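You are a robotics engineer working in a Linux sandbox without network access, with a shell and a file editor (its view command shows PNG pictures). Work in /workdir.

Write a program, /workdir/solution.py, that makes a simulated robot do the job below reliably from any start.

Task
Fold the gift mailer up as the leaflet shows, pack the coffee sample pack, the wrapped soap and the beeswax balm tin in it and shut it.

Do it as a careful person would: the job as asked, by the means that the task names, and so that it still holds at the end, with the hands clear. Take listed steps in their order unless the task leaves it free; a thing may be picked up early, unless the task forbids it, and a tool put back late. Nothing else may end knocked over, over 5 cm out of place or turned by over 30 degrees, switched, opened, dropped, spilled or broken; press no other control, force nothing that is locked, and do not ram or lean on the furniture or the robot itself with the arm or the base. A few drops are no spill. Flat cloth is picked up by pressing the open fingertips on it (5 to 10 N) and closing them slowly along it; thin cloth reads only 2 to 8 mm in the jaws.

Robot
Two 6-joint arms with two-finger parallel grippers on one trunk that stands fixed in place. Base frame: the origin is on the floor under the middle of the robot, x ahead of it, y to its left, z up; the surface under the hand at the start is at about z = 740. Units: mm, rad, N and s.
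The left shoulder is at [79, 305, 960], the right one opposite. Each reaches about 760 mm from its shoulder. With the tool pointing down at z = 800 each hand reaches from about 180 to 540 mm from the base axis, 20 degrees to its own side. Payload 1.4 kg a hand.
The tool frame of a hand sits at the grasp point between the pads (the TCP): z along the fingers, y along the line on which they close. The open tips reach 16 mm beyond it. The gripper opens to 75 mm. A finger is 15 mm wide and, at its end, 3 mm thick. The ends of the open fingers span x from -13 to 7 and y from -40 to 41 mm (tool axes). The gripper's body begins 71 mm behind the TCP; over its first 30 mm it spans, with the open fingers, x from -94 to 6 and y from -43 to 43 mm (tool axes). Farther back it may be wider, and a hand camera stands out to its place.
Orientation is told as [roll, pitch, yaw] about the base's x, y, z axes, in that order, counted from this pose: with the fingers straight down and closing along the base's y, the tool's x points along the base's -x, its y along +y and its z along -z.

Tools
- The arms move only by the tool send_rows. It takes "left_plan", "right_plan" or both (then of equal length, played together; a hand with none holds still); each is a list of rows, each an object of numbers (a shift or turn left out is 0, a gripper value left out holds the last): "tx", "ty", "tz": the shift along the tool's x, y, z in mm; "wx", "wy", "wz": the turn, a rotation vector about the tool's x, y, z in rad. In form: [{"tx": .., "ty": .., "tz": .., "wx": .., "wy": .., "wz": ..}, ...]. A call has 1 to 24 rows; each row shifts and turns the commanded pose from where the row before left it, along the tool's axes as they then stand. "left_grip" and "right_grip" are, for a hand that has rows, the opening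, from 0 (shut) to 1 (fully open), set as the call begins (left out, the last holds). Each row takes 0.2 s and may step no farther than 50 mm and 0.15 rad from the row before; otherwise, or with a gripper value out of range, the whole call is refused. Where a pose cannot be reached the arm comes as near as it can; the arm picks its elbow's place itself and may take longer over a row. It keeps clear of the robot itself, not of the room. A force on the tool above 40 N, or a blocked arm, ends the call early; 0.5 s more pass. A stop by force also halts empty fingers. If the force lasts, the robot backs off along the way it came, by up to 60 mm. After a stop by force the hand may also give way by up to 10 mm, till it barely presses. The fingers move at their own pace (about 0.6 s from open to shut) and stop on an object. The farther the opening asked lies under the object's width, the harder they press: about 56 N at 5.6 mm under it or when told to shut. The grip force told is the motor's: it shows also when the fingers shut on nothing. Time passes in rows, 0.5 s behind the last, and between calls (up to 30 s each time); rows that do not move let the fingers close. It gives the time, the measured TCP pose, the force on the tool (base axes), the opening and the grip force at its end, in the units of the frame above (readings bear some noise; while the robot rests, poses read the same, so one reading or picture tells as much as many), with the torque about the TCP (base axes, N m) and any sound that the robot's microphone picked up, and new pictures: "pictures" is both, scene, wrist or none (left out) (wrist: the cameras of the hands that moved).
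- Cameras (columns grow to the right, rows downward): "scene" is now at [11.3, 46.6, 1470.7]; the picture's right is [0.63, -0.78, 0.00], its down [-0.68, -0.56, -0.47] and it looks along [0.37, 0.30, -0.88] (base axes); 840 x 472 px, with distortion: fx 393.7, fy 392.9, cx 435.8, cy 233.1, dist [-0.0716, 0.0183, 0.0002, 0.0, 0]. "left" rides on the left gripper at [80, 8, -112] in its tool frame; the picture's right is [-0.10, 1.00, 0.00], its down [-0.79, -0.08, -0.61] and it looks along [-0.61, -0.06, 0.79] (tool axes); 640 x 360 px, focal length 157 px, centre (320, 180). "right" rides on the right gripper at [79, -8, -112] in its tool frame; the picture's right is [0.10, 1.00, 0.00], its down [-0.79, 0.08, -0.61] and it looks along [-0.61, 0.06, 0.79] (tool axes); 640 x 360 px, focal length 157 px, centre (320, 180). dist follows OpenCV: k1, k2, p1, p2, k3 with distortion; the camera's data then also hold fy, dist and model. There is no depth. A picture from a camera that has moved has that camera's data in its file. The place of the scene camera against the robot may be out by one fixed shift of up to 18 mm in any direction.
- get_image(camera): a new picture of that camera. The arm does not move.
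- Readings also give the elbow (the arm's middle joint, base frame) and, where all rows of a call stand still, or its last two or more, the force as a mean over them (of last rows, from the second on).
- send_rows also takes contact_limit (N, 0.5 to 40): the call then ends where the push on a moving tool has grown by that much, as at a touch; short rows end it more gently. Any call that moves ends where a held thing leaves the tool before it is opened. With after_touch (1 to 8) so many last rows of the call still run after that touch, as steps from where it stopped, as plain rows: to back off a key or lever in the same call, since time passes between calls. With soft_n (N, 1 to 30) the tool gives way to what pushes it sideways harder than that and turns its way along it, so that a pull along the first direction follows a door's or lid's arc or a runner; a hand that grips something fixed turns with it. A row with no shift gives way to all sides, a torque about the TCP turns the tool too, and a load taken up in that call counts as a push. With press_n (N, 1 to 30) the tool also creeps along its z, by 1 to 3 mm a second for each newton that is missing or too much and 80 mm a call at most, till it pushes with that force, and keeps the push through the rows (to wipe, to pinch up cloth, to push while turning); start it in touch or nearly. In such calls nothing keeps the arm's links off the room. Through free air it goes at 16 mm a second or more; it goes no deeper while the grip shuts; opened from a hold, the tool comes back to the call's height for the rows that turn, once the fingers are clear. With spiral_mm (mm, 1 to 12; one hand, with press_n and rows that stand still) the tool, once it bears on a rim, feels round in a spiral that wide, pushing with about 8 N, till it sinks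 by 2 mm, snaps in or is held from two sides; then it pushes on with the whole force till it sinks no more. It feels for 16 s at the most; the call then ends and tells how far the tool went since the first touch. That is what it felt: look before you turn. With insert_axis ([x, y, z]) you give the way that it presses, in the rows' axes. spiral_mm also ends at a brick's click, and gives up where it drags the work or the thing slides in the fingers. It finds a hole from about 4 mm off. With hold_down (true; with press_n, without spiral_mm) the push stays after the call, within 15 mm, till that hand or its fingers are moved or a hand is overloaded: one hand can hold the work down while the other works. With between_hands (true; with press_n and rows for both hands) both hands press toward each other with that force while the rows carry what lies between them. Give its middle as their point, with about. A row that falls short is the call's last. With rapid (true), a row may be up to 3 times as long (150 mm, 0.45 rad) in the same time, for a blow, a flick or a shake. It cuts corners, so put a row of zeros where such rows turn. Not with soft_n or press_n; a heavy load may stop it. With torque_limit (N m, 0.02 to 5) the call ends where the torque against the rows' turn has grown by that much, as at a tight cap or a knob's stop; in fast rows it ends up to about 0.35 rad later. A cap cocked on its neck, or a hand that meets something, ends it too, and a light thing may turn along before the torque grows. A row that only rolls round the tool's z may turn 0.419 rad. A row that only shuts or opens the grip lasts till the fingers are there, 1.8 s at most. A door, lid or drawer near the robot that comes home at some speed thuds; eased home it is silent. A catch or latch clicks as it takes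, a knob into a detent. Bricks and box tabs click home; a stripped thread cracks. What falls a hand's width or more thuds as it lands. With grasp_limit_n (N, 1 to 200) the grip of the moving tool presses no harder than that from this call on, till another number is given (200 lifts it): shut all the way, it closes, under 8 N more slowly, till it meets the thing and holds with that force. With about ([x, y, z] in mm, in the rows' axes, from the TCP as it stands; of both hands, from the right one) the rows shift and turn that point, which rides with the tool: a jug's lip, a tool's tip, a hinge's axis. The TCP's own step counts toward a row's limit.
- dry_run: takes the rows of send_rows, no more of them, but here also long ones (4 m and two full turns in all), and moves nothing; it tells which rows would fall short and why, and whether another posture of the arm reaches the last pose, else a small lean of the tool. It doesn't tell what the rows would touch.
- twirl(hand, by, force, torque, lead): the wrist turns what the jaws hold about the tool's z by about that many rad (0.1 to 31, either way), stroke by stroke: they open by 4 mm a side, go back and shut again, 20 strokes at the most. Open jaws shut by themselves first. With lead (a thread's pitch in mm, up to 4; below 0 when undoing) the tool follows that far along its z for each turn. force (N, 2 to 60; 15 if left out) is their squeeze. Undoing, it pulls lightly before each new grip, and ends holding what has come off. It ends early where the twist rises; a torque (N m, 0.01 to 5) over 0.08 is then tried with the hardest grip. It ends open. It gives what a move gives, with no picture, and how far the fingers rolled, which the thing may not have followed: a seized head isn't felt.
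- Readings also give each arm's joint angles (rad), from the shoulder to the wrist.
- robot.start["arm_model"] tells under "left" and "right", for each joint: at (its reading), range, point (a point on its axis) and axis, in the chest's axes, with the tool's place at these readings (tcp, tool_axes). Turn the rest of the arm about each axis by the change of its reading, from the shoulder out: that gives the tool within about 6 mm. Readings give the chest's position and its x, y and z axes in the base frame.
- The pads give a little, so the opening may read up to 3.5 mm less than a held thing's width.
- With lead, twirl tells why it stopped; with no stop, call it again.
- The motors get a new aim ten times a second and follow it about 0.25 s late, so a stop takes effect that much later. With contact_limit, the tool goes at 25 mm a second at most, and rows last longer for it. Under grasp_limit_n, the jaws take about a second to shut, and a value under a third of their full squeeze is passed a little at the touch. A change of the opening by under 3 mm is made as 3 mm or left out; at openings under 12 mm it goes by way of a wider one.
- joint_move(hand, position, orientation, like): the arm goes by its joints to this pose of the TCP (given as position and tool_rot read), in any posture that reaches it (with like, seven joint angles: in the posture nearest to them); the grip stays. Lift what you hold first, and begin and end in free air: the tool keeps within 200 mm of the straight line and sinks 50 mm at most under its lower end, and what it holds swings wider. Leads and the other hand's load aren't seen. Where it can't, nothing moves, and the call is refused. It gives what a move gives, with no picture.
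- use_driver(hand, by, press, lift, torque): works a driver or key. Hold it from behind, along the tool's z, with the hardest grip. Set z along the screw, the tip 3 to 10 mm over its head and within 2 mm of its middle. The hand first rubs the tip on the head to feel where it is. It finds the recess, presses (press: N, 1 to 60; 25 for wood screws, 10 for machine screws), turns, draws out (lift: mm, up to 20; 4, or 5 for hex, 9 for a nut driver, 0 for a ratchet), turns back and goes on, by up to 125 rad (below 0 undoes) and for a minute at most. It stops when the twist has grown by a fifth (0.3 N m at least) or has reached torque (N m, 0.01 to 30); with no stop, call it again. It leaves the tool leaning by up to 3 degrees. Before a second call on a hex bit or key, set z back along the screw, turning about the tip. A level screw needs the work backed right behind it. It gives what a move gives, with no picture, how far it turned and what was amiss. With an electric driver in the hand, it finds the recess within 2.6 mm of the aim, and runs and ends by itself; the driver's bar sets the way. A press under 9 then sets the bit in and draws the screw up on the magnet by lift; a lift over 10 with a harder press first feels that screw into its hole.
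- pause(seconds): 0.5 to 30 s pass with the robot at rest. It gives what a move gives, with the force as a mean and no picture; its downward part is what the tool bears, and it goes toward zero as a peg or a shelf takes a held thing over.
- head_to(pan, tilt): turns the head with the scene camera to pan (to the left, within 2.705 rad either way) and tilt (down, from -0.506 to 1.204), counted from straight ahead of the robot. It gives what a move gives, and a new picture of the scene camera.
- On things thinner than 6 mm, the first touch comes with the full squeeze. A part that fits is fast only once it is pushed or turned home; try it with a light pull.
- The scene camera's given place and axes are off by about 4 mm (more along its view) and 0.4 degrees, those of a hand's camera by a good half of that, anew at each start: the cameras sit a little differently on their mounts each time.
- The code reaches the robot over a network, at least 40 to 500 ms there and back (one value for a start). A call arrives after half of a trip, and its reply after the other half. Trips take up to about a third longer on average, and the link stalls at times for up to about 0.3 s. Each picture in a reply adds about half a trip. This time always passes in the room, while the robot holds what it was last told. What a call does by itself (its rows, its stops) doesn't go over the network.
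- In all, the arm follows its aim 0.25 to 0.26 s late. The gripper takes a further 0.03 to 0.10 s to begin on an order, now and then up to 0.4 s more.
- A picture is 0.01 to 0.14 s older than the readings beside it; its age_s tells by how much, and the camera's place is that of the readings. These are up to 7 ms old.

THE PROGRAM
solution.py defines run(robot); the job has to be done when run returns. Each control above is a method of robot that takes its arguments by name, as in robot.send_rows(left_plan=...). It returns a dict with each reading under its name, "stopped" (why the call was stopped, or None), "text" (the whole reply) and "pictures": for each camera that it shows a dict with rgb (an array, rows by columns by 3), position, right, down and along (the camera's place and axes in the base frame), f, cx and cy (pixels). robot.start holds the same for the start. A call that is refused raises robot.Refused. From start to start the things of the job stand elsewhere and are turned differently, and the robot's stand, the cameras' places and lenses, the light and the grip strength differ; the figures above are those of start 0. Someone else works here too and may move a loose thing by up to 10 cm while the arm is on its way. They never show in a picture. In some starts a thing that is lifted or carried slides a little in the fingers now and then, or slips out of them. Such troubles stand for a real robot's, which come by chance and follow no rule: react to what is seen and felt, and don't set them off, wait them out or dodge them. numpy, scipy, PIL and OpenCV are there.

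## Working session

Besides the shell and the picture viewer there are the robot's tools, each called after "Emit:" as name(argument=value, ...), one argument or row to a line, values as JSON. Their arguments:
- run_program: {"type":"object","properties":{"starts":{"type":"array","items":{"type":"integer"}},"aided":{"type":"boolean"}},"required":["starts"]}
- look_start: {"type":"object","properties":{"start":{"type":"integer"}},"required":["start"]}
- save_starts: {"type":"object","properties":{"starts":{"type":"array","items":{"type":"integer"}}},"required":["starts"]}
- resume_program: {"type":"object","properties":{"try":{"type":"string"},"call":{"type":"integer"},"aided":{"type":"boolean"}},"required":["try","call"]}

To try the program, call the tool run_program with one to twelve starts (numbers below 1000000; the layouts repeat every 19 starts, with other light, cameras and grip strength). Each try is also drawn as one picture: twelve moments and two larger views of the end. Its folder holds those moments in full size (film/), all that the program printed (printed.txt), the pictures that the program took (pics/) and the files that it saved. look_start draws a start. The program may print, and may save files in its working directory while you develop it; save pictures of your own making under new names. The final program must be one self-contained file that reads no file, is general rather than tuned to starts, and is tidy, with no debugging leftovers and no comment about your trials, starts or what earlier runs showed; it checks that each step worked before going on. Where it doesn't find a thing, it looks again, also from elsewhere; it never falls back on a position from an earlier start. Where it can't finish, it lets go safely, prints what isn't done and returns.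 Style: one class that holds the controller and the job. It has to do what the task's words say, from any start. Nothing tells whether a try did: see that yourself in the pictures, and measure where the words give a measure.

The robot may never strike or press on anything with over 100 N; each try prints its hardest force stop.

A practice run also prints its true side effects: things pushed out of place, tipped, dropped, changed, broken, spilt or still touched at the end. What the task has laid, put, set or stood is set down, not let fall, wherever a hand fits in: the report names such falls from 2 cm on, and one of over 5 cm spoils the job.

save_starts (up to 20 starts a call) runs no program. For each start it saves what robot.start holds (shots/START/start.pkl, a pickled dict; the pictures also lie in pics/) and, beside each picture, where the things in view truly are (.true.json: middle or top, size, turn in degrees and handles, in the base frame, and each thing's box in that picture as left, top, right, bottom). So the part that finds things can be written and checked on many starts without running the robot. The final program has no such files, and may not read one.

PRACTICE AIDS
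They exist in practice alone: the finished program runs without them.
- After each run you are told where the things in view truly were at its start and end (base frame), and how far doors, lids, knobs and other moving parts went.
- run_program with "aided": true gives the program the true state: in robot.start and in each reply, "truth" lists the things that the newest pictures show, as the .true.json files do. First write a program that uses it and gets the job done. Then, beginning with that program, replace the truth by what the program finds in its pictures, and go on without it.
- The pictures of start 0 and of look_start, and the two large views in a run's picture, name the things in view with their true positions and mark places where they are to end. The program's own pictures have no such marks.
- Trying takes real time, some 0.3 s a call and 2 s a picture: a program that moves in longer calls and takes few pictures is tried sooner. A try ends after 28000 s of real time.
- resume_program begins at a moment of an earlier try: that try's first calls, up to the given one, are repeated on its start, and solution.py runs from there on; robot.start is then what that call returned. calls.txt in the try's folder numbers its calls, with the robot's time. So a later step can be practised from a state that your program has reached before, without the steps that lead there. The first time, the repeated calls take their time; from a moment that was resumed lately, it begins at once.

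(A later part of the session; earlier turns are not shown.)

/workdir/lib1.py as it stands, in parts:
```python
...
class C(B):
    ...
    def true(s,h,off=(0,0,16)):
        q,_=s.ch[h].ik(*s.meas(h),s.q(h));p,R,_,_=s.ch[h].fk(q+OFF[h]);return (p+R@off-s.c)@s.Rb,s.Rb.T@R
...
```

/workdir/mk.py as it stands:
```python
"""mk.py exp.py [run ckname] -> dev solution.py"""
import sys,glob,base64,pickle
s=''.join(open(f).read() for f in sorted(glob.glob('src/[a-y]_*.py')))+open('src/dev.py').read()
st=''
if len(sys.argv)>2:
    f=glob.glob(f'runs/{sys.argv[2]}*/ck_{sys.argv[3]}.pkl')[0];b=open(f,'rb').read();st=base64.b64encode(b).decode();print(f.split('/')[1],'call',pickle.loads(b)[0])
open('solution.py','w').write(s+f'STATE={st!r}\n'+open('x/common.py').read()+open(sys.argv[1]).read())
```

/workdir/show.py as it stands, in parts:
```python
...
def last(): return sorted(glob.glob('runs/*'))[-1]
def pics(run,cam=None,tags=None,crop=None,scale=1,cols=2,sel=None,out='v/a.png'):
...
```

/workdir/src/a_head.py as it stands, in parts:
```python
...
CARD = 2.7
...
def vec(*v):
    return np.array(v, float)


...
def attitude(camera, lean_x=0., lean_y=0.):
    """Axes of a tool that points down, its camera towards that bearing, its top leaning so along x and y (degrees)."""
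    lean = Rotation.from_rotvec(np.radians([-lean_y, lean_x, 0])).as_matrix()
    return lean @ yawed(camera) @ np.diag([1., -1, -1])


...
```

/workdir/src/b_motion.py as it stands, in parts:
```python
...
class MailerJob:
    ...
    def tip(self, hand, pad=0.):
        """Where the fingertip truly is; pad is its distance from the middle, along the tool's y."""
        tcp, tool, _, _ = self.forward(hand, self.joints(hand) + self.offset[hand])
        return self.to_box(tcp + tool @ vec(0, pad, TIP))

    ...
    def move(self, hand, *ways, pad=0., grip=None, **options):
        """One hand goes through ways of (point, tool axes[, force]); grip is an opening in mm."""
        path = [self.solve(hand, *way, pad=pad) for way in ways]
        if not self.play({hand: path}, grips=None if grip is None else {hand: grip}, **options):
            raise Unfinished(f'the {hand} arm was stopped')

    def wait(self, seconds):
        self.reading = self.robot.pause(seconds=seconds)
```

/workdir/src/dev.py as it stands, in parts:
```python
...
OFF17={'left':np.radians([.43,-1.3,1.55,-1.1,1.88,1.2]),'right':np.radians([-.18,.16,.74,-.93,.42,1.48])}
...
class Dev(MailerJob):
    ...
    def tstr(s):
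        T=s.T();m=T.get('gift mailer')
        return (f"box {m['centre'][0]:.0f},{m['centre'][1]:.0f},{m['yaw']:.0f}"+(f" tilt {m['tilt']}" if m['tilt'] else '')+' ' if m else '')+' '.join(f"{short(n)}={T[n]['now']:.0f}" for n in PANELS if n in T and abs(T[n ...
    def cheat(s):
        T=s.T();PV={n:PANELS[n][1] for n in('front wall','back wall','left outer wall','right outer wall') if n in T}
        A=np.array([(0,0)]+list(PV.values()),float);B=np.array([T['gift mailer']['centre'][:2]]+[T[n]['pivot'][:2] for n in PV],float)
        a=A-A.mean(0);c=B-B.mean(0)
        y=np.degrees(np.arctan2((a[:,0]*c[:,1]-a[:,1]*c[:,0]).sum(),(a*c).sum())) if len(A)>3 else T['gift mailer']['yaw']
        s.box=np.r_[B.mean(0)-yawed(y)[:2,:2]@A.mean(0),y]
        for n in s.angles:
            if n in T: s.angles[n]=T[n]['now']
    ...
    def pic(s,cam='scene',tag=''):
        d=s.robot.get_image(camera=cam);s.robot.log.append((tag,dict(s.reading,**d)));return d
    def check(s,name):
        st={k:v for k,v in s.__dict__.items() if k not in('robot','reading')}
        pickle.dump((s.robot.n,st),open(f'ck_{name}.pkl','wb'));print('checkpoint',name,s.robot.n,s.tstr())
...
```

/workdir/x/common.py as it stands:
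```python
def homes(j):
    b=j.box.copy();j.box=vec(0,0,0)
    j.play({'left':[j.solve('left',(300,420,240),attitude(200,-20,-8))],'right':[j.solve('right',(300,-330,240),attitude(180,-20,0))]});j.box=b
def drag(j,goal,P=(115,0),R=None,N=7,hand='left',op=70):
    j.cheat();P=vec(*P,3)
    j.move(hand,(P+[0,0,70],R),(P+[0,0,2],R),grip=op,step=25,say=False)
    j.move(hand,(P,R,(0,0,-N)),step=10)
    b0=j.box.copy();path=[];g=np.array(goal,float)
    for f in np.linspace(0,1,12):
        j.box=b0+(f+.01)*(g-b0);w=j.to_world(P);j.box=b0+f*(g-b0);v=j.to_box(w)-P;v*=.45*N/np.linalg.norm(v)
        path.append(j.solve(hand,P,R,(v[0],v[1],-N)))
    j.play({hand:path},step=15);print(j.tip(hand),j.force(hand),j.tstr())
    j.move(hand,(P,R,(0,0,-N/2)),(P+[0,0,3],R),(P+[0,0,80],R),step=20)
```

View /workdir/start0/pics/000_scene.png

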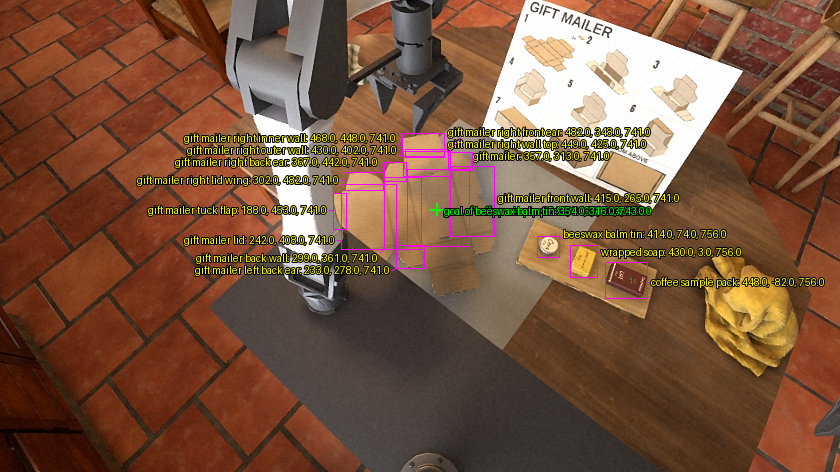

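```bash
cd /workdir; ls v runs x src; cat dv.py; cat cam.py; cat fit0.py; cat show.py mont.py; cat t1.py
```

```text
runs:
002_start11
003_start17
004_start17
005_start17
006_start17
007_start17
008_start17
009_start17
010_start17
011_start17
012_start17
013_start17
014_start17
014_start5
015_start17
016_start17
017_start17
018_start17
019_start17
020_start17
021_start17
022_start17
023_start17
024_start17

src:
a_head.py
b_motion.py
dev.py

v:
a.png
avg0.png
b.png
leaf.png
m0.png
m12.png
m6.png

x:
common.py
drag.py
"""offline design helpers"""
import sys;sys.path.insert(0,'/workdir/src')
from a_head import *
from L import Chain,MODEL,balls,GUARD
from mont import mont
np.set_printoptions(precision=1,suppress=True,linewidth=200)
CH={h:Chain(MODEL[h]) for h in MODEL}
def handpts(op):
    P=[];lab=[]
    for s in (1,-1):
        for d in list(np.arange(0,60,4))+[60,66,73,80,87]:
            w=4+.9*d if d<=50 else min(94,49+(d-50)*3);t=3+.3*d if d<60 else 28
            for x in np.linspace(6,-w,int(w/6)+2):
                for y in (0,t): P.append((x,s*(op/2+y),16-d));lab.append(0 if d<14 else 1)
    for x in np.linspace(6,-94,11):
        for y in np.linspace(-43,43,9):
            for z in(-71,-86,-101): P.append((x,y,z));lab.append(2)
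    for a in np.arange(0,6.28,.4):
        for z in range(-101,-200,-12): P.append((-44+35*np.cos(a),35*np.sin(a),z));lab.append(2)
    for x in(62,80,98):
        for y in(-22,0,22):
            for z in(-100,-118,-136): P.append((x,y,z));lab.append(3)
    for x in range(10,62,8): P.append((x,0,-122));lab.append(3)
    return np.array(P),np.array(lab)
def polydist(P2,poly):
    a=np.array(poly,float);b=np.roll(a,-1,0);d=b-a
    t=np.clip(((P2[:,None]-a)*d).sum(2)/(d*d).sum(1),0,1);D=np.linalg.norm(P2[:,None]-a-t[...,None]*d,axis=2).min(1)
    y=P2[:,1:2];cr=((a[:,1]>y)!=(b[:,1]>y))&(P2[:,:1]<a[:,0]+(y-a[:,1])*d[:,0]/np.where(d[:,1]==0,1,d[:,1]))
    return np.where(cr.sum(1)%2==1,0,D)
def world(tip,R,op,off): 
    P,l=handpts(op);return np.array(tip)+(P-off)@R.T,l
def clear(tip,R,op,ang,off=(0,0,16),lim=8):
    W,l=world(tip,R,op,off);out={}
    for n,(Rr,t) in panel_frames(ang).items():
        Q=(W-t)@Rr;d=np.hypot(polydist(Q[:,:2],PANELS[n][3]),Q[:,2]-1.35)-1.35;d[l==0]+=0
        i=d.argmin()
        if d[i]<lim: out[n]=(round(d[i]),'tip finger body cam'.split()[l[i]])
    z=W[l>1,2].min()
    if z<30: out['low']=round(z)
    return out
def ikq(h,box,tip,R,off=(0,0,16)):
    Rb=yawed(box[2]);R=Rb@R;p=vec(box[0],box[1],740)+Rb@np.array(tip,float)-R@np.array(off,float)
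    az=np.arctan2(p[1]-(300 if h=='left' else -300),p[0]-60)*(-1 if h=='left' else 1)
    q,e=CH[h].ik(p,R,vec(az,.6,1.4,.9,1.57,0),80);m=np.minimum(q-CH[h].rng[:,0],CH[h].rng[:,1]-q)
    return q,e,np.degrees(m.min()),m.argmin()+1
def gapq(ql,qr):
    a=balls(CH['left'],ql);b=balls(CH['right'],qr);return (np.linalg.norm(a[:,None]-b,axis=2)-GUARD[:,4]-GUARD[:,4][:,None]).min()
def view(ang,hands,title='',sc=.8):
    ims=[]
    for ax,(u,v) in enumerate((((1,0,0),(0,1,0)),((1,0,0),(0,0,1)),((0,1,0),(0,0,1)))):
        im=np.full((340,400,3),255,np.uint8);M=np.array([u,v],float).T*[sc,-sc];o=(200,200 if ax==0 else 300)
        for n,(R,t) in panel_frames(ang).items():
            P=np.c_[PANELS[n][3],np.full(len(PANELS[n][3]),1.35)]@R.T+t;cv2.polylines(im,[(P@M+o).astype(np.int32)],True,(40,110,170),1,cv2.LINE_AA)
        for k,a in enumerate(hands):
            W,l=world(*a)
            for p in (W@M+o).astype(int): cv2.circle(im,tuple(int(x) for x in p),1,((200,0,0),(0,140,0))[k%2],-1)
        cv2.putText(im,title+' '+('xy','xz','yz')[ax],(5,14),0,.45,(0,0,0));ims.append(im)
    return np.hstack(ims)
import numpy as np,cv2,pickle,json
def project(p,P):
    P=np.asarray(P,float);d=P-np.asarray(p['position']);R=np.array([p['right'],p['down'],p['along']])
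    c=d@R.T;x=c[...,0]/c[...,2];y=c[...,1]/c[...,2]
    if 'dist' in p:
        k1,k2,p1,p2,k3=p['dist'];r2=x*x+y*y;s=1+k1*r2+k2*r2**2+k3*r2**3
        x,y=x*s+2*p1*x*y+p2*(r2+2*x*x),y*s+p1*(r2+2*y*y)+2*p2*x*y
    return np.stack([p['f']*x+p['cx'],p.get('fy',p['f'])*y+p['cy']],-1)
def ray(p,uv):
    uv=np.asarray(uv,float).reshape(-1,2)
    K=np.array([[p['f'],0,p['cx']],[0,p.get('fy',p['f']),p['cy']],[0,0,1]])
    n=cv2.undistortPoints(uv[:,None],K,np.asarray(p.get('dist',np.zeros(5)),float))[:,0]
    R=np.array([p['right'],p['down'],p['along']])
    return np.c_[n,np.ones(len(n))]@R
def onplane(p,uv,z):
    r=ray(p,uv);o=np.asarray(p['position']);return o+r*((z-o[2])/r[:,2])[:,None]
def topview(p,c,yaw,ext,res=1.0,z=742):
    x0,x1,y0,y1=ext
    X,Y=np.meshgrid(np.arange(x0,x1,res),np.arange(y1,y0,-res))
    P=np.stack([c[0]+X*np.cos(yaw)-Y*np.sin(yaw),c[1]+X*np.sin(yaw)+Y*np.cos(yaw),X*0+z],-1)
    uv=project(p,P).astype(np.float32)
    return cv2.remap(p['rgb'],uv[...,0],uv[...,1],cv2.INTER_CUBIC)
import numpy as np,cv2,pickle
from scipy.spatial.transform import Rotation as Rot
from scipy.ndimage import map_coordinates,gaussian_filter
from cam import *
from mont import mont
HALF=[(0,-91.5),(7.2,-94.5),(10.3,-101.7),(85.3,-101.7),(85.3,-100),(105,-98.5),(130.3,-83.2),(130.3,-55.8),(126,-51.8),None,(131,-49.8),(141.7,-49.8),(141.7,-45.8),(200,-43.2),(200,-11),None,(200,11),(200,43.2),(141.7,45.8),(141.7,49.8),(131,49.8),None,(126,51.8),(130.3,55.8),(130.3,83.2),(105,98.5),(88,99.8),None,(88,107),(97,112.5),(106,122.5),(114,133.5),(122,146),(122,174.8),(78,190.7),(78,197),None,(73,198),(73,227),(70,235),(63,241),(54,243.7),(0,243.7),None,(78.5,-10.5),(78.5,10.5)]
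def samples(half=HALF,step=3):
    P=[];N=[]
    for a,b in zip(half[:-1],half[1:]):
        if a is None or b is None: continue
        a=np.array(a,float);b=np.array(b,float);L=np.linalg.norm(b-a);t=(b-a)/L;n=max(1,int(L/step))
        if L<6: continue
        for k in range(n):
            p=a+(b-a)*(k+.5)/n
            for s in (1,-1): P.append([s*p[0],p[1],0]);N.append([s*t[1],-t[0],0])
    return np.array(P),np.array(N)
def moved(p,x):
    q=dict(p);D=Rot.from_rotvec(x[3:6]).as_matrix()
    q['position']=p['position']+x[:3]
    for k in('right','down','along'): q[k]=D@p[k]
    return q
def fit(p,P,N,reach=(18,12,8,5,3,3)):
    img=np.log(p['rgb'].astype(np.float32)+8);img=cv2.GaussianBlur(img,(0,0),.7)
    x=np.zeros(6)
    for Rr in reach:
        q=moved(p,x);uv=project(q,P);t=np.cross([0,0,1],N);tu=project(q,P+t)-uv;tu/=np.linalg.norm(tu,axis=1)[:,None]
        n=np.c_[tu[:,1],-tu[:,0]];n*=np.sign(((project(q,P+N)-uv)*n).sum(1))[:,None]
        s=np.arange(-Rr-3,Rr+3.1,.5);g=(uv[:,None]+s[None,:,None]*n[:,None]).astype(np.float32)
        prof=cv2.remap(img,g[...,0],g[...,1],cv2.INTER_LINEAR)
        ins=prof[:,:-12];out=prof[:,12:];d=prof[:,4:-8]-prof[:,8:-4]
        ch=ins[...,0]-ins[...,2]
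        e=np.linalg.norm(d,axis=2)*((ch>.3)&(ch<.85)&(ins[...,0]>out[...,0]-.05)&(out[...,0]>ins[...,0]-.9))
        e=np.minimum(e,.25+.1*e)
        k=e.argmax(1);i=np.arange(len(k));kk=np.clip(k,1,e.shape[1]-2)
        a,b,c=e[i,kk-1],e[i,kk],e[i,kk+1];off=s[6:-6][kk]+.25*np.clip((c-a)/np.maximum(2*b-a-c,1e-6),-1,1)
        H,W=img.shape[:2]
        ok=(e.max(1)>.12)&(uv[:,0]>4)&(uv[:,0]<W-4)&(uv[:,1]>4)&(uv[:,1]<H-4)&((P-q['position'])@q['along']>20)
        tgt=((uv+off[:,None]*n)*n).sum(1)
        for it in range(6):
            f=lambda x:(project(moved(p,x),P[ok])*n[ok]).sum(1)-tgt[ok]
            r=f(x);sc=np.array([1,1,1,.01,.01,.01]);J=np.stack([(f(x+1e-2*sc*np.eye(6)[j])-r)/1e-2 for j in range(6)],1)
            w=1/(1+(r/max(.5,Rr/6))**2);pr=np.array([1/15]*3+[1/6]*3)**2
            x=x-sc*np.linalg.solve(J.T@(J*w[:,None])+np.diag(pr),J.T@(w*r)+pr*x/sc)
    r=f(x)
    good=np.abs(r)<1.2;fit.m=(P[ok][good],n[ok][good],tgt[ok][good]);fit.rms=r[good].std()
    return moved(p,x),x,(np.abs(r)<1).sum(),ok.sum()
if __name__=='__main__':
    np.set_printoptions(precision=1,suppress=True,linewidth=200)
    L=pickle.load(open('runs/004_start17/log.pkl','rb'));P,N=samples();yaw=np.radians(-81);Rb=Rot.from_euler('z',yaw).as_matrix()
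    Pw=P@Rb.T+[367,133,742.5];Nw=N@Rb.T;ims=[];st=[]
    for t,d in L:
        if t.startswith('cal'):
            p=d['pictures']['left' if t=='calL' else 'right'];q,x,a,b=fit(p,Pw,Nw);print(t,x[:3],np.degrees(x[3:]),a,b)
            im=topview(q,(367,133),yaw,(-210,210,-110,250),.25,742.5).astype(np.float32)
            m=dict(q);m['rgb']=np.ones((360,640),np.float32);m['rgb'][165:,235:430]=0;m['rgb'][95:,265:305]=0;m['rgb'][95:,345:380]=0
            w=topview(m,(367,133),yaw,(-210,210,-110,250),.25,742.5)
            X,Y=np.meshgrid(np.arange(-210,210,.25),np.arange(250,-110,-.25));D=np.stack([X,Y,0*X],-1)@Rb.T+[367,133,742.5]-q['position']
            z=D@q['along'];w=np.where(z>10,(w>.99)*(np.abs(D[...,2])/np.maximum(z,1)**3*1e4)**2,0)
            if a>100: st.append((im*w[...,None],w))
    A=sum(s[0] for s in st);Wt=sum(s[1] for s in st)
    A=A+A[:,::-1];Wt=Wt+Wt[:,::-1]
    A=(A/np.maximum(Wt,1e-9)[...,None])[:,800:,::-1].astype(np.uint8).copy()
    cv2.imwrite('v/avg0.png',A)
    for x in range(0,210,10):
        for y in range(-110,250,10): cv2.circle(A,(int(40+x*4),int((250-y)*4)),1 if (x%50 or y%50) else 2,(255,0,0),-1)
    cv2.imwrite('v/a.png',A)
import sys,pickle,cv2,numpy as np,glob
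from mont import mont
def last(): return sorted(glob.glob('runs/*'))[-1]
def pics(run,cam=None,tags=None,crop=None,scale=1,cols=2,sel=None,out='v/a.png'):
    L=pickle.load(open(run+'/log.pkl','rb'));ims=[];lab=[]
    for t,d in L:
        for c,p in d['pictures'].items():
            if cam and c not in cam: continue
            if tags and not t.startswith(tuple(tags)): continue
            im=p['rgb'][...,::-1]
            if c!='scene': im=im[::-1,::-1]
            if crop: im=im[crop[1]:crop[3],crop[0]:crop[2]]
            ims.append(np.ascontiguousarray(im));lab.append(t+' '+c[0])
    if sel: ims=[ims[i] for i in sel];lab=[lab[i] for i in sel]
    mont(ims,out,cols,scale,lab)
import sys,cv2,numpy as np
def mont(files,out,cols,scale=1.0,labels=None):
    ims=[cv2.imread(f) if isinstance(f,str) else f for f in files]
    ims=[cv2.resize(i,None,fx=scale,fy=scale,interpolation=cv2.INTER_AREA if scale<1 else cv2.INTER_CUBIC) for i in ims]
    h=max(i.shape[0] for i in ims);w=max(i.shape[1] for i in ims)
    rows=(len(ims)+cols-1)//cols
    M=np.zeros((rows*h,cols*w,3),np.uint8)
    for k,i in enumerate(ims):
        r,c=divmod(k,cols);M[r*h:r*h+i.shape[0],c*w:c*w+i.shape[1]]=i
        if labels: cv2.putText(M,str(labels[k]),(c*w+5,r*h+20),0,0.6,(0,255,255),2)
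    cv2.imwrite(out,M)
from dv import *
for box in((360,200,0),(360,200,20),(360,280,0),(380,130,0)):
    print(box)
    for cam in(0,180):
        s=1 if cam==180 else -1
        print(' cam',cam,[ (round(ikq('left',box,p,attitude(cam,lx,ly),off)[1]),)+tuple(np.round(ikq('left',box,p,attitude(cam,lx,ly),off)[2:]).astype(int).tolist()) for p,lx,ly,off in(((0,246,0),0,12,(0,s*37.5,16)),((0,215,50),0,12,(0,s*37.5,16)),((0,200,3),0,40,(0,0,16)),((0,90,20),0,45,(0,0,16)),((0,50,45),0,35,(0,0,16)),((0,15,33),0,20,(0,0,16)))])
    ql=ikq('left',box,(0,15,33),attitude(180,0,25))[0]
    for cam in(-150,-120,-90,180,150,-45):
        for lx,ly in((-20,-35),(-25,-45)):
            R=attitude(cam,lx,ly);q,e,m,j=ikq('right',box,(-20,-38,3),R)
            print('  hold',cam,lx,ly,round(e),round(m),j,'gap',round(gapq(ql,q)),[clear((-20,-38,3),R,0,{'back wall':b,'lid':10}) for b in (110,125,140)])
    break
```

View /workdir/v/leaf.png

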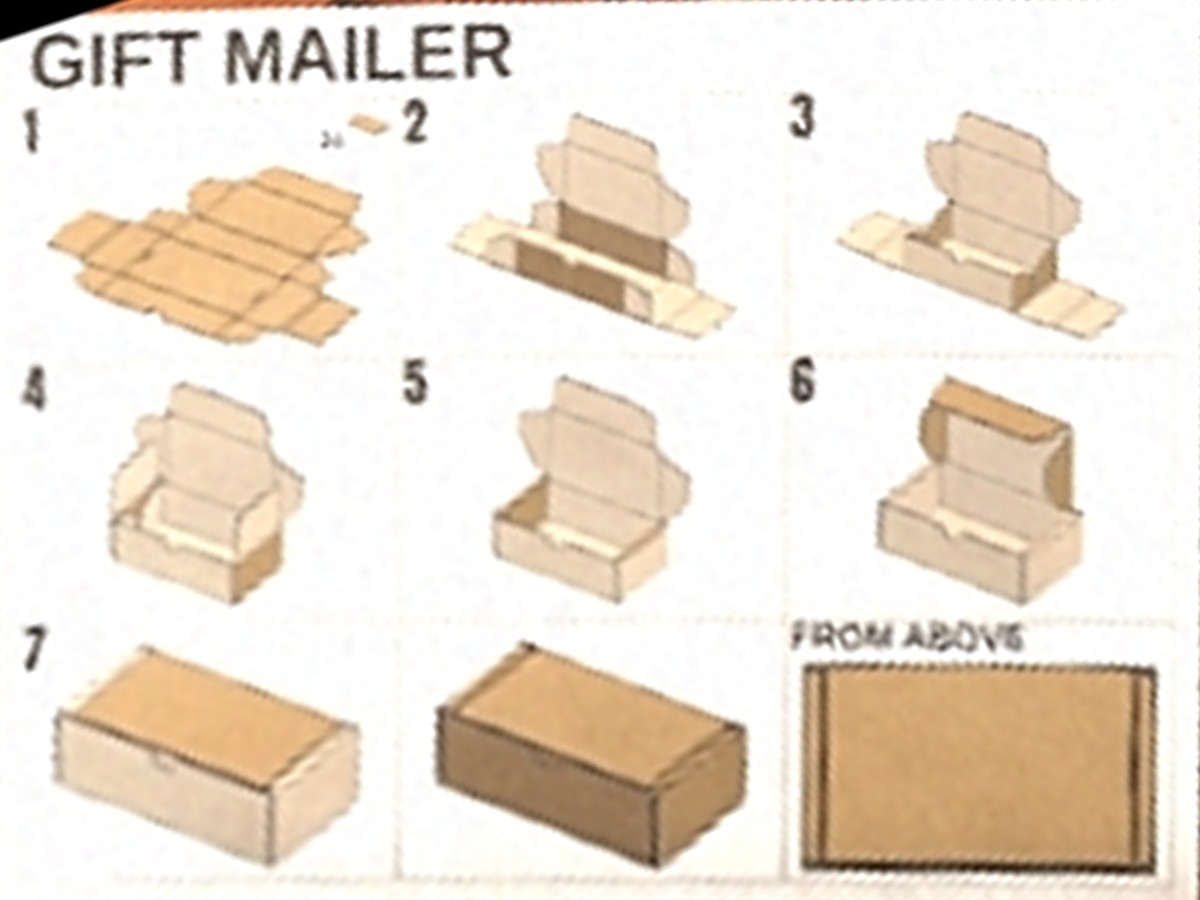

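```bash
cd /workdir; ls shots/17 shots/17/pics; python - <<'E'
import json,glob
f=sorted(glob.glob('shots/17/pics/*scene*.true.json'))[0]
T=json.load(open(f))
for t in (T if isinstance(T,list) else T.get('things',T)):
    print(json.dumps(t)[:420])
E
cat lay.py; cat runs/024_start17/calls.txt | head -20
```

```text
shots/17:
pics
start.pkl

shots/17/pics:
000_left.json
000_left.png
000_left.true.json
000_right.json
000_right.png
000_right.true.json
000_scene.json
000_scene.png
000_scene.true.json
{"name": "gift mailer", "centre": [367.0, 133.0, 741.0], "size": [176.0, 98.0, 3.0], "yaw": -81.0, "tilt": 0, "foot_top_z": [740.0, 743.0], "box": [337, 214, 418, 265]}
{"name": "coffee sample pack", "centre": [437.0, -128.0, 756.0], "size": [45.0, 70.0, 17.0], "yaw": -81.0, "tilt": 0, "foot_top_z": [748.0, 765.0], "box": [478, 194, 503, 224]}
{"name": "gift mailer inside", "top": [371.0, 134.0, 743.0], "size": [132.0, 71.0], "yaw": -81.0}
{"name": "wrapped soap", "centre": [351.0, -141.0, 756.0], "size": [54.0, 36.0, 17.0], "yaw": -81.0, "tilt": 0, "foot_top_z": [748.0, 765.0], "box": [485, 232, 513, 253]}
{"name": "beeswax balm tin", "centre": [279.0, -152.0, 756.0], "size": [40.0, 40.0, 17.0], "yaw": -81.0, "tilt": 0, "foot_top_z": [748.0, 765.0], "box": [496, 263, 516, 283]}
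{"name": "goods board", "centre": [363.0, -139.0, 744.0], "size": [110.0, 260.0, 8.0], "yaw": -81.0, "tilt": 0, "foot_top_z": [740.0, 748.0], "box": [463, 189, 535, 300]}
{"name": "gift mailer front wall", "centre": [293.0, 122.0, 741.0], "moves": "turns", "axis": [-0.15, 0.99, 0.0], "pivot": [319.0, 126.0, 741.0], "now": 0.0, "shut_open": [90.0, 0.0], "box": [340, 254, 420, 288]}
{"name": "gift mailer right inner wall", "centre": [393.0, -39.0, 741.0], "handles": [[396.0, -57.0, 741.0]], "moves": "turns", "axis": [-0.99, -0.15, 0.0], "pivot": [389.0, -13.0, 741.0], "now": 0.0, "shut_open": [90.0, 0.0], "box": [438, 211, 466, 248]}
{"name": "gift mailer right front ear", "centre": [310.0, 17.0, 741.0], "handles": [[316.0, 2.0, 741.0]], "moves": "turns", "axis": [-0.99, -0.15, 0.0], "pivot": [304.0, 38.0, 741.0], "now": -0.0, "shut_open": [90.0, 0.0], "box": [416, 252, 438, 275]}
{"name": "gift mailer right wall top", "centre": [389.0, -10.0, 741.0], "moves": "turns", "axis": [-0.99, -0.15, 0.0], "pivot": [388.0, -7.0, 741.0], "now": -0.0, "shut_open": [90.0, 0.0], "box": [435, 213, 444, 249]}
{"name": "gift mailer left front ear", "centre": [278.0, 227.0, 741.0], "handles": [[279.0, 243.0, 741.0]], "moves": "turns", "axis": [0.99, 0.15, 0.0], "pivot": [279.0, 205.0, 741.0], "now": -0.0, "shut_open": [90.0, 0.0], "box": [319, 265, 341, 287]}
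{"name": "gift mailer right outer wall", "centre": [384.0, 19.0, 741.0], "moves": "turns", "axis": [-0.99, -0.15, 0.0], "pivot": [380.0, 46.0, 741.0], "now": -0.0, "shut_open": [90.0, 0.0], "box": [413, 211, 442, 254]}
{"name": "gift mailer left outer wall", "centre": [349.0, 247.0, 741.0], "moves": "turns", "axis": [0.99, 0.15, 0.0], "pivot": [354.0, 220.0, 741.0], "now": -0.0, "shut_open": [90.0, 0.0], "box": [314, 225, 338, 266]}
{"name": "gift mailer left wall top", "centre": [345.0, 276.0, 741.0], "moves": "turns", "axis": [0.99, 0.15, 0.0], "pivot": [346.0, 273.0, 741.0], "now": -0.0, "shut_open": [90.0, 0.0], "box": [312, 230, 314, 246]}
{"name": "gift mailer back wall", "centre": [442.0, 144.0, 741.0], "moves": "turns", "axis": [0.15, -0.99, 0.0], "pivot": [415.0, 140.0, 741.0], "now": -0.0, "shut_open": [90.0, 0.0], "box": [338, 196, 411, 225]}
{"name": "gift mailer right back ear", "centre": [456.0, 39.0, 741.0], "handles": [[455.0, 23.0, 741.0]], "moves": "turns", "axis": [-0.99, -0.15, 0.0], "pivot": [455.0, 61.0, 741.0], "now": 0.0, "shut_open": [90.0, 0.0], "box": [408, 196, 430, 214]}
import json,glob,pickle,numpy as np,cv2
from cam import *;from mont import mont
from fit0 import HALF
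H=np.array([p for p in HALF[:-3] if p]);OUT=np.r_[H,(H*[-1,1])[::-1]]
ims=[]
for s in range(19):
    st=pickle.load(open(f'shots/{s}/start.pkl','rb'));p=st['pictures']['scene']
    T={t['name']:t for f in glob.glob(f'shots/{s}/pics/*.true.json') for t in json.load(open(f))['things']}
    res=4;im=np.ascontiguousarray(topview(p,(0,0),-np.pi/2,(-700,560,60,900),res,740)[...,::-1])
    f=lambda P:np.c_[(700-P[:,1])/res,(900-P[:,0])/res].astype(np.int32)
    def poly(t,P,c):
        a=np.radians(t['yaw']);R=np.array([[np.cos(a),-np.sin(a)],[np.sin(a),np.cos(a)]]);cv2.polylines(im,[f(P@R.T+t['centre'][:2])],True,c,1)
    if 'gift mailer' in T: poly(T['gift mailer'],OUT,(0,255,0))
    if 'goods board' in T: poly(T['goods board'],np.array([[-55,-130],[55,-130],[55,130],[-55,130]]),(255,0,255))
    for y in(300,-300,0): cv2.circle(im,tuple(f(np.array([[60 if y else 380,y]]))[0]),3,(0,0,255),-1)
    ims.append(im)
mont(ims,'v/a.png',5,1,range(19))
1 2.6 s send_rows
2 2.8 s get_image
3 8.6 s send_rows
4 9.8 s send_rows
5 11.2 s send_rows
6 14.6 s send_rows
7 16.8 s send_rows
8 18.6 s send_rows
9 19.9 s send_rows
10 25.6 s send_rows
11 27.7 s send_rows
12 30.5 s send_rows
13 30.7 s get_image
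```

```bash
cd /workdir; python lay.py; python - <<'E'
import json,glob
for s in range(19):
    T={t['name']:t for f in glob.glob(f'shots/{s}/pics/*.true.json') for t in json.load(open(f))['things']}
    m=T.get('gift mailer');b=T.get('goods board')
    print(s,m and (m['centre'][:2],m['yaw']),b and (b['centre'][:2],b['yaw']),[ (n,t.get('centre',[0,0])[:2]) for n,t in T.items() if not n.startswith(('gift','goods','coffee','wrapped','beeswax'))])
E
```

```text
0 ([357.0, 313.0], 51.0) None []
1 ([327.0, 201.0], -146.0) None []
2 ([369.0, 198.0], -104.0) ([400.0, -187.0], -2.0) []
3 ([430.0, 204.0], 165.0) None []
4 ([348.0, 231.0], -36.0) ([319.0, -158.0], -178.0) []
5 ([506.0, 123.0], -73.0) ([443.0, -237.0], -87.0) []
6 ([431.0, 188.0], -157.0) None []
7 ([397.0, 146.0], -27.0) None []
8 ([394.0, 220.0], -130.0) None []
9 ([406.0, 116.0], -103.0) ([400.0, -173.0], -117.0) []
10 ([358.0, 258.0], -100.0) None []
11 ([392.0, 343.0], -86.0) None []
12 ([329.0, 52.0], -40.0) None []
13 ([391.0, 23.0], -49.0) ([382.0, -285.0], 91.0) []
14 ([331.0, 241.0], -49.0) None []
15 ([347.0, 152.0], -101.0) ([383.0, -190.0], -83.0) []
16 ([337.0, 110.0], 139.0) ([404.0, -210.0], -86.0) []
17 ([367.0, 133.0], -81.0) ([363.0, -139.0], -81.0) []
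18 ([274.0, 232.0], -5.0) ([314.0, -66.0], 152.0) []
```

View /workdir/v/a.png

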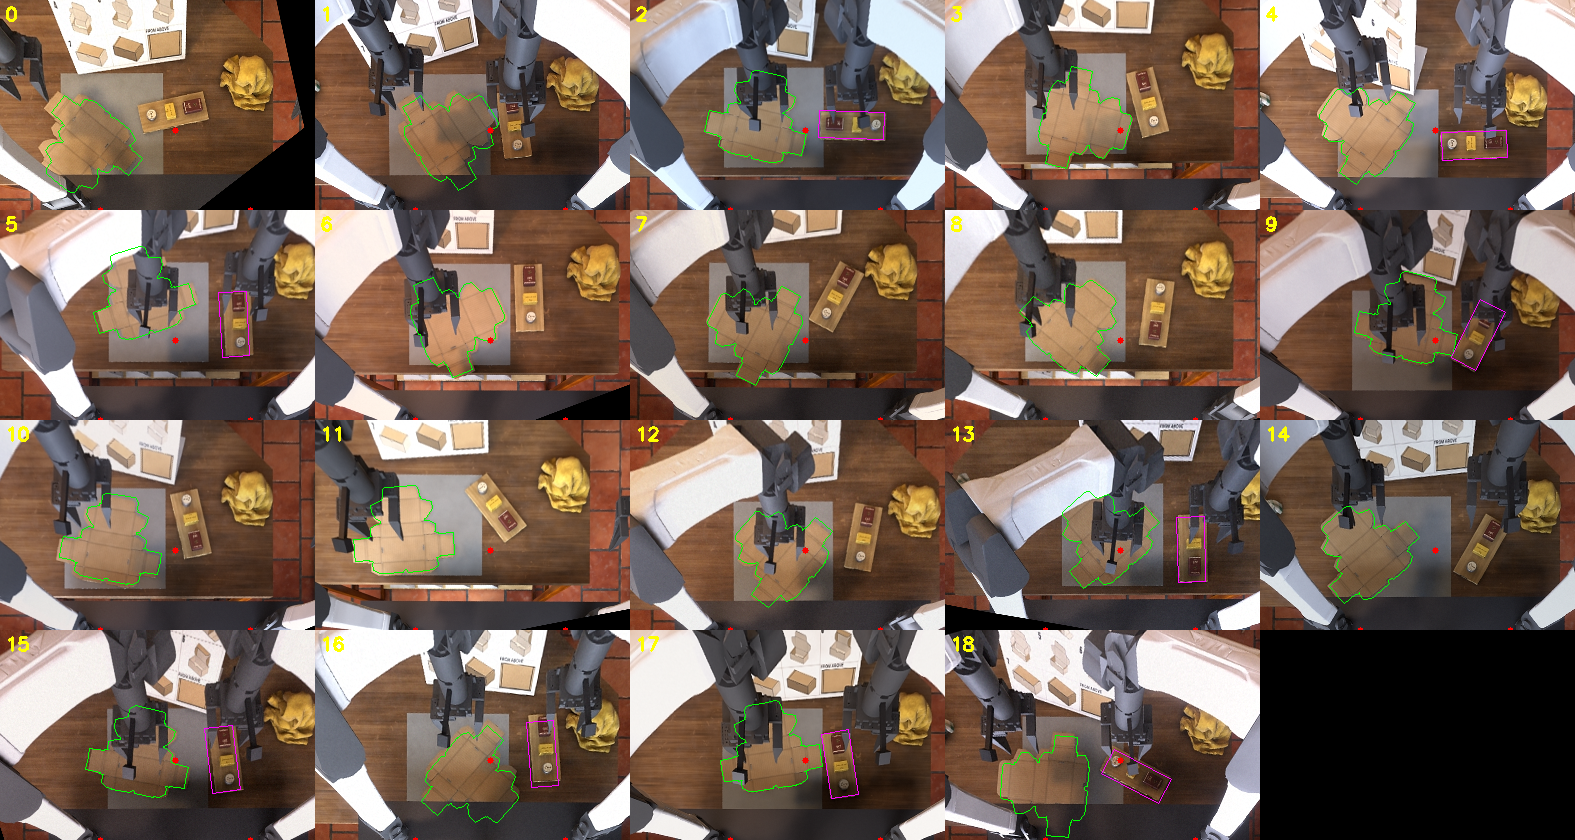

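```bash
cd /workdir
cat > x/rock.py <<'E'
def rock(j,hand,x=-30,lim=7,N=12,top=48):
    j.cheat();w=68
    R=lambda a:attitude(180,0,a)
    P=vec(x,-42,CARD)
    j.move(hand,(P+[0,0,60],R(-3)),(P+[0,0,3],R(-3)),pad=w/2,grip=w,step=25,grasp_limit_n=200)
    j.move(hand,(P+[0,-w/2,-1.7],R(-3),(0,0,-10)),step=8)
    j.move(hand,(P+[0,-w/2,-1.7],R(-3),(0,0,-10)),grip=0,grasp_limit_n=lim);j.wait(1);j.pic(hand,'closed')
    w=j.reading[hand+'_opening'];P=j.tip(hand,w/2);P[2]=CARD;print('w',w,j.reading[hand+'_grip_force'],P)
    for a in(10,25,top):
        j.move(hand,(P,R(a),(0,0,-N)),pad=w/2,step=8);j.pic();print(j.tstr(),j.reading[hand+'_grip_force'])
    j.wait(5);j.pic(hand,'top')
    j.move(hand,(P+[0,0,1],R(top)),pad=w/2,grip=72,grasp_limit_n=200)
    j.move(hand,(P+[0,0,70],R(top)),pad=w/2);j.pic();print(j.tstr())
def twist(j,hand,x=-30):
    j.cheat();R=lambda a:attitude(180,0,a-90)
    W=lambda a,r:vec(x,-49-r*np.cos(np.radians(a)),1.35+r*np.sin(np.radians(a)))
    j.move(hand,(W(45,36)+[0,-30,60],R(45)),(W(45,36)+[0,-25,0],R(45)),(W(45,36),R(45)),grip=44,step=20)
    j.pic(hand,'pre')
    j.move(hand,(W(45,36),R(45)),grip=0,grasp_limit_n=35);j.wait(.8);j.pic();print(j.tstr(),j.reading[hand+'_opening'])
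    for A in((60,75,90),(105,120),(130,140),(146,)):
        j.move(hand,*[(W(a,36),R(a),(0,0,-2-5*a/140)) for a in A],step=15);j.pic();print(j.tstr())
    j.wait(8)
    j.move(hand,*[(W(a,36),R(a),(0,0,-2)) for a in(125,105,85)],step=15)
    j.move(hand,(W(85,36),R(85)),grip=30,grasp_limit_n=200);j.move(hand,(W(85,120),R(85)));j.pic();print(j.tstr())
def main(j):
    j.offset=OFF17
    homes(j);j.pic()
    rock(j,'left');j.check('rock');twist(j,'left');j.check('front')
E
python mk.py x/rock.py
```

```text
(no output)
```

Emit:
run_program(
  starts=[17],
  aided=true,
)

```text
start 17: the program ran to its end; ended at 30 s after 16 calls; force stops 0; side effects: parcel box is still touched; picture: runs/025_start17/film.png
truly, at the start (base frame, mm): gift mailer middle [367.0, 133.0, 741.0], turned -81.0 degrees; coffee sample pack middle [437.0, -128.0, 756.0], turned -81.0 degrees; gift mailer inside top [371.0, 134.0, 743.0], turned -81.0 degrees; wrapped soap middle [351.0, -141.0, 756.0], turned -81.0 degrees; beeswax balm tin middle [279.0, -152.0, 756.0], turned -81.0 degrees; goods board middle [363.0, -139.0, 744.0], turned -81.0 degrees; gift mailer front wall middle [293.0, 122.0, 741.0], turned to 0.0 degrees (shut 90.0, open 0.0); gift mailer right inner wall middle [393.0, -39.0, 741.0], turned to 0.0 degrees (shut 90.0, open 0.0); gift mailer right front ear middle [310.0, 17.0, 741.0], turned to -0.0 degrees (shut 90.0, open 0.0); gift mailer right wall top middle [389.0, -10.0, 741.0], turned to -0.0 degrees (shut 90.0, open 0.0); gift mailer left front ear middle [278.0, 227.0, 741.0], turned to -0.0 degrees (shut 90.0, open 0.0); gift mailer right outer wall middle [384.0, 19.0, 741.0], turned to -0.0 degrees (shut 90.0, open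 0.0); gift mailer left outer wall middle [349.0, 247.0, 741.0], turned to -0.0 degrees (shut 90.0, open 0.0); gift mailer left wall top middle [345.0, 276.0, 741.0], turned to -0.0 degrees (shut 90.0, open 0.0); gift mailer back wall middle [442.0, 144.0, 741.0], turned to -0.0 degrees (shut 90.0, open 0.0); gift mailer right back ear middle [456.0, 39.0, 741.0], turned to 0.0 degrees (shut 90.0, open 0.0)
truly, at the end (base frame, mm): gift mailer middle [364.0, 133.0, 742.0], turned -81.0 degrees; coffee sample pack middle [437.0, -128.0, 756.0], turned -81.0 degrees; gift mailer inside top [368.0, 133.0, 743.0], turned -81.0 degrees; wrapped soap middle [351.0, -141.0, 756.0], turned -81.0 degrees; beeswax balm tin middle [279.0, -152.0, 756.0], turned -81.0 degrees; gift mailer front wall middle [290.0, 121.0, 742.0], turned to 0.1 degrees (shut 90.0, open 0.0); gift mailer left front ear middle [275.0, 226.0, 742.0], turned to 0.0 degrees (shut 90.0, open 0.0); gift mailer left outer wall middle [347.0, 246.0, 742.0], turned to 0.0 degrees (shut 90.0, open 0.0); gift mailer right front ear middle [307.0, 17.0, 742.0], turned to 0.0 degrees (shut 90.0, open 0.0); gift mailer left wall top middle [342.0, 276.0, 742.0], turned to -0.0 degrees (shut 90.0, open 0.0); gift mailer back wall middle [439.0, 144.0, 742.0], turned to -0.0 degrees (shut 90.0, open 0.0); gift mailer right outer wall middle [382.0, 19.0, 742.0], turned to 0.0 degrees (shut 90.0, open 0.0); gift mailer left back ear middle [421.0, 249.0, 742.0], turned to 0.0 degrees (shut 90.0, open 0.0); gift mailer left inner wall middle [338.0, 304.0, 742.0], turned to 0.0 degrees (shut 90.0, open 0.0); gift mailer right wall top middle [386.0, -11.0, 742.0], turned to -0.0 degrees (shut 90.0, open 0.0);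 gift mailer right back ear middle [453.0, 39.0, 742.0], turned to 0.0 degrees (shut 90.0, open 0.0)
truly, parts that move: gift mailer front wall turns from 90 (shut) to 0 (open) degrees: 0 at the start, 0 to 11.8 on the way, 0.1 at the end; gift mailer right inner wall turns from 90 (shut) to 0 (open) degrees: 0 at the start, 0 to 0 on the way, 0 at the end; gift mailer right front ear turns from 90 (shut) to 0 (open) degrees: -0 at the start, -0 to -0 on the way, 0 at the end; gift mailer right wall top turns from 90 (shut) to 0 (open) degrees: -0 at the start, -0 to -0 on the way, -0 at the end; gift mailer left front ear turns from 90 (shut) to 0 (open) degrees: -0 at the start, -0 to -0 on the way, 0 at the end; gift mailer right outer wall turns from 90 (shut) to 0 (open) degrees: -0 at the start, -0 to -0 on the way, 0 at the end; gift mailer left outer wall turns from 90 (shut) to 0 (open) degrees: -0 at the start, -0 to -0 on the way, 0 at the end; gift mailer left wall top turns from 90 (shut) to 0 (open) degrees: -0 at the start, -0 to -0 on the way, -0 at the end
3 l to [-30.  -42.    5.7] at [-29.9 -39.9   6.2] F [1. 0. 2.] op 68 gap 310 box 367,133,-81 
4 l to [-30. -76.   1.] at [-29.  -76.    1.9] F [-0.  1. 11.] op 68 gap 316 box 367,133,-81 
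5 l to [-30. -76.   1.] at [-29.3 -76.7   1.8] F [-1. -2. 11.] op 53 gap 316 box 367,133,-81 
w 52.9 6.8 [-29.5 -50.3   2.7]
8 l to [-29.5 -50.3   2.7] at [-29.3 -50.7   3.2] F [-1. -2. 11.] op 53 gap 329 box 367,133,-81 fw=12
box 367,133,-81 fw=12 4.6
10 l to [-29.5 -50.3   2.7] at [-28.2 -44.    0.9] F [-1. -3. 12.] op 35 gap 342 box 366,132,-81 
box 365,132,-81  0.1
12 l to [-29.5 -50.3   2.7] at [-25.1 -37.3 -12.1] F [-2. -4. 11.] op 0 gap 381 box 363,131,-81 
box 363,131,-81  0.0
16 l to [-29.5 -50.3   3.7] at [-23.1 -50.9   6.6] F [3. 3. 0.] op 72 gap 366 box 364,133,-81 
16 l to [-29.5 -50.3  72.7] at [-23.1 -50.9   6.6] F [3. 3. 0.] op 72 gap 366 box 364,133,-81 
UNFINISHED the left hand cannot reach [313. 155. 813.]
```

```bash
cd /workdir; python - <<'E'
from show import *
pics(last(),cam=['left'],cols=2,scale=1)
pics(last(),cam=['scene'],crop=(280,150,500,330),cols=4,scale=1.8,out='v/b.png')
E
```

```text
(no output)
```

View /workdir/v/a.png

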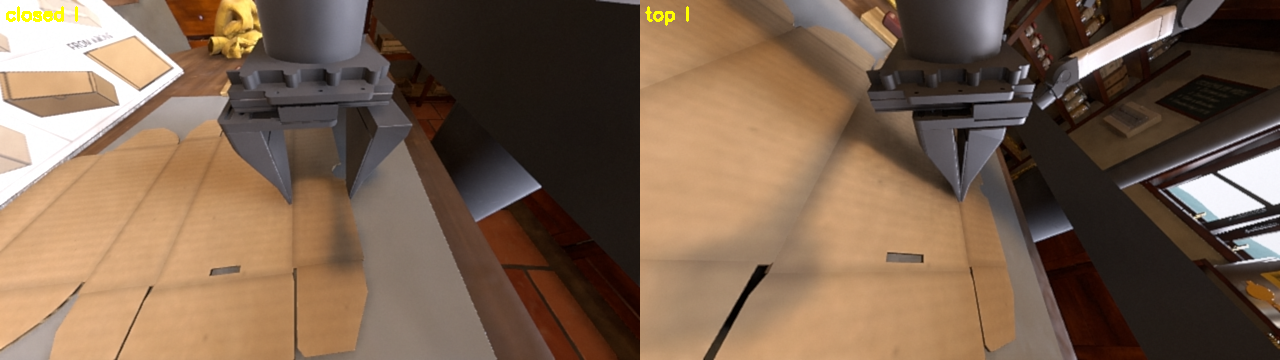

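```bash
cd /workdir; cat > x/rock.py <<'E'
def rock(j,hand,x=-30,lim=7,N=12,top=40,y=-42,w=68,l0=-3,step=30,N0=10):
    j.cheat();j.quiet=True
    R=lambda a:attitude(180,0,a)
    P=vec(x,y,CARD)
    j.move(hand,(P+[0,0,40],R(l0)),(P+[0,0,3],R(l0)),pad=w/2,grip=w,step=25,grasp_limit_n=200)
    j.move(hand,(P+[0,-w/2,-1.7],R(l0),(0,0,-N0)),step=8)
    j.move(hand,(P+[0,-w/2,-1.7],R(l0),(0,0,-N0)),grip=0,grasp_limit_n=lim);j.wait(.6)
    w=j.reading[hand+'_opening'];P=j.tip(hand,w/2);P[2]=CARD;print('V',lim,N,y,l0,'w',w,j.reading[hand+'_grip_force'],P,end=' | ')
    j.move(hand,*[(P,R(a),(0,0,-N)) for a in np.linspace(l0,top,7)[1:]],pad=w/2,step=step);j.pic();print(j.tstr(),j.reading[hand+'_opening'],j.reading[hand+'_grip_force'],end=' | ')
    j.move(hand,(P+[0,0,1],R(top)),pad=w/2,grip=75,grasp_limit_n=200)
    j.move(hand,(P+[0,0,30],R(top)),(P+[0,0,60],R(0)),pad=w/2);j.pic();print(j.tstr())
    j.cheat();return j.angles['front wall']>5
def main(j):
    j.offset=OFF17
    homes(j);j.pic()
    for kw in(dict(lim=7,N=20,y=-31,w=75,l0=-1,N0=16),dict(lim=7,N=12),dict(lim=12,N=20,y=-31,w=75,l0=-2,N0=24),dict(lim=15,N=15,N0=15),dict(lim=25,N=20,N0=20)):
        if rock(j,'left',**kw): break
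    j.check('rock')
E
python mk.py x/rock.py
```

```text
(no output)
```

Emit:
run_program(
  starts=[17],
  aided=true,
)

```text
start 17: the program ran to its end; ended at 73 s after 38 calls; force stops 0; side effects: none; picture: runs/026_start17/film.png
truly, at the start (base frame, mm): gift mailer middle [367.0, 133.0, 741.0], turned -81.0 degrees; coffee sample pack middle [437.0, -128.0, 756.0], turned -81.0 degrees; gift mailer inside top [371.0, 134.0, 743.0], turned -81.0 degrees; wrapped soap middle [351.0, -141.0, 756.0], turned -81.0 degrees; beeswax balm tin middle [279.0, -152.0, 756.0], turned -81.0 degrees; goods board middle [363.0, -139.0, 744.0], turned -81.0 degrees; gift mailer front wall middle [293.0, 122.0, 741.0], turned to 0.0 degrees (shut 90.0, open 0.0); gift mailer right inner wall middle [393.0, -39.0, 741.0], turned to 0.0 degrees (shut 90.0, open 0.0); gift mailer right front ear middle [310.0, 17.0, 741.0], turned to -0.0 degrees (shut 90.0, open 0.0); gift mailer right wall top middle [389.0, -10.0, 741.0], turned to -0.0 degrees (shut 90.0, open 0.0); gift mailer left front ear middle [278.0, 227.0, 741.0], turned to -0.0 degrees (shut 90.0, open 0.0); gift mailer right outer wall middle [384.0, 19.0, 741.0], turned to -0.0 degrees (shut 90.0, open 0.0); gift mailer left outer wall middle [349.0, 247.0, 741.0], turned to -0.0 degrees (shut 90.0, open 0.0); gift mailer left wall top middle [345.0, 276.0, 741.0], turned to -0.0 degrees (shut 90.0, open 0.0); gift mailer back wall middle [442.0, 144.0, 741.0], turned to -0.0 degrees (shut 90.0, open 0.0); gift mailer right back ear middle [456.0, 39.0, 741.0], turned to 0.0 degrees (shut 90.0, open 0.0)
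truly, at the end (base frame, mm): gift mailer middle [356.0, 132.0, 742.0], turned -81.0 degrees; coffee sample pack middle [437.0, -128.0, 756.0], turned -81.0 degrees; gift mailer inside top [360.0, 133.0, 743.0], turned -81.0 degrees; wrapped soap middle [351.0, -141.0, 756.0], turned -81.0 degrees; beeswax balm tin middle [279.0, -152.0, 756.0], turned -81.0 degrees; gift mailer front wall middle [283.0, 120.0, 749.0], turned to 17.4 degrees (shut 90.0, open 0.0); gift mailer left front ear middle [267.0, 225.0, 749.0], turned to 0.0 degrees (shut 90.0, open 0.0); gift mailer left outer wall middle [338.0, 246.0, 742.0], turned to 0.0 degrees (shut 90.0, open 0.0); gift mailer right front ear middle [301.0, 16.0, 749.0], turned to 0.0 degrees (shut 90.0, open 0.0); gift mailer left wall top middle [333.0, 275.0, 742.0], turned to 0.0 degrees (shut 90.0, open 0.0); gift mailer back wall middle [431.0, 144.0, 742.0], turned to -0.0 degrees (shut 90.0, open 0.0); gift mailer right outer wall middle [374.0, 18.0, 742.0], turned to 0.0 degrees (shut 90.0, open 0.0); gift mailer left inner wall middle [329.0, 304.0, 742.0], turned to 0.0 degrees (shut 90.0, open 0.0); gift mailer left back ear middle [413.0, 248.0, 742.0], turned to 0.0 degrees (shut 90.0, open 0.0); gift mailer right wall top middle [379.0, -11.0, 742.0], turned to -0.0 degrees (shut 90.0, open 0.0); gift mailer right back ear middle [446.0, 39.0, 742.0], turned to 0.0 degrees (shut 90.0, open 0.0)
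truly, parts that move: gift mailer front wall turns from 90 (shut) to 0 (open) degrees: 0 at the start, 0 to 42.5 on the way, 17.4 at the end; gift mailer right inner wall turns from 90 (shut) to 0 (open) degrees: 0 at the start, 0 to 0 on the way, 0 at the end; gift mailer right front ear turns from 90 (shut) to 0 (open) degrees: -0 at the start, -0 to -0 on the way, 0 at the end; gift mailer right wall top turns from 90 (shut) to 0 (open) degrees: -0 at the start, -0 to -0 on the way, -0 at the end; gift mailer left front ear turns from 90 (shut) to 0 (open) degrees: -0 at the start, -0 to -0 on the way, 0 at the end; gift mailer right outer wall turns from 90 (shut) to 0 (open) degrees: -0 at the start, -0 to 0.1 on the way, 0 at the end; gift mailer left outer wall turns from 90 (shut) to 0 (open) degrees: -0 at the start, -0 to -0 on the way, 0 at the end; gift mailer left wall top turns from 90 (shut) to 0 (open) degrees: -0 at the start, -0 to -0 on the way, 0 at the end
V 7 20 -31 -1 w 70.9 9.8 [-28.9 -32.9   2.7] | box 366,133,-81  49.3 0.1 | box 365,133,-81 
V 7 12 -42 -3 w 49.7 5.2 [-29.1 -53.8   2.7] | box 363,132,-81  27.4 0.1 | box 362,132,-81 
V 12 20 -31 -2 w 67.3 13.4 [-29.2 -38.    2.7] | box 361,131,-81  40.0 0.1 | box 359,132,-81 
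V 15 15 -42 -3 w 54.0 9.9 [-29.2 -52.9   2.7] | box 356,132,-81 fw=42 49.0 16.4 | box 356,132,-81 fw=17
checkpoint rock 38 box 356,132,-81 fw=17
```

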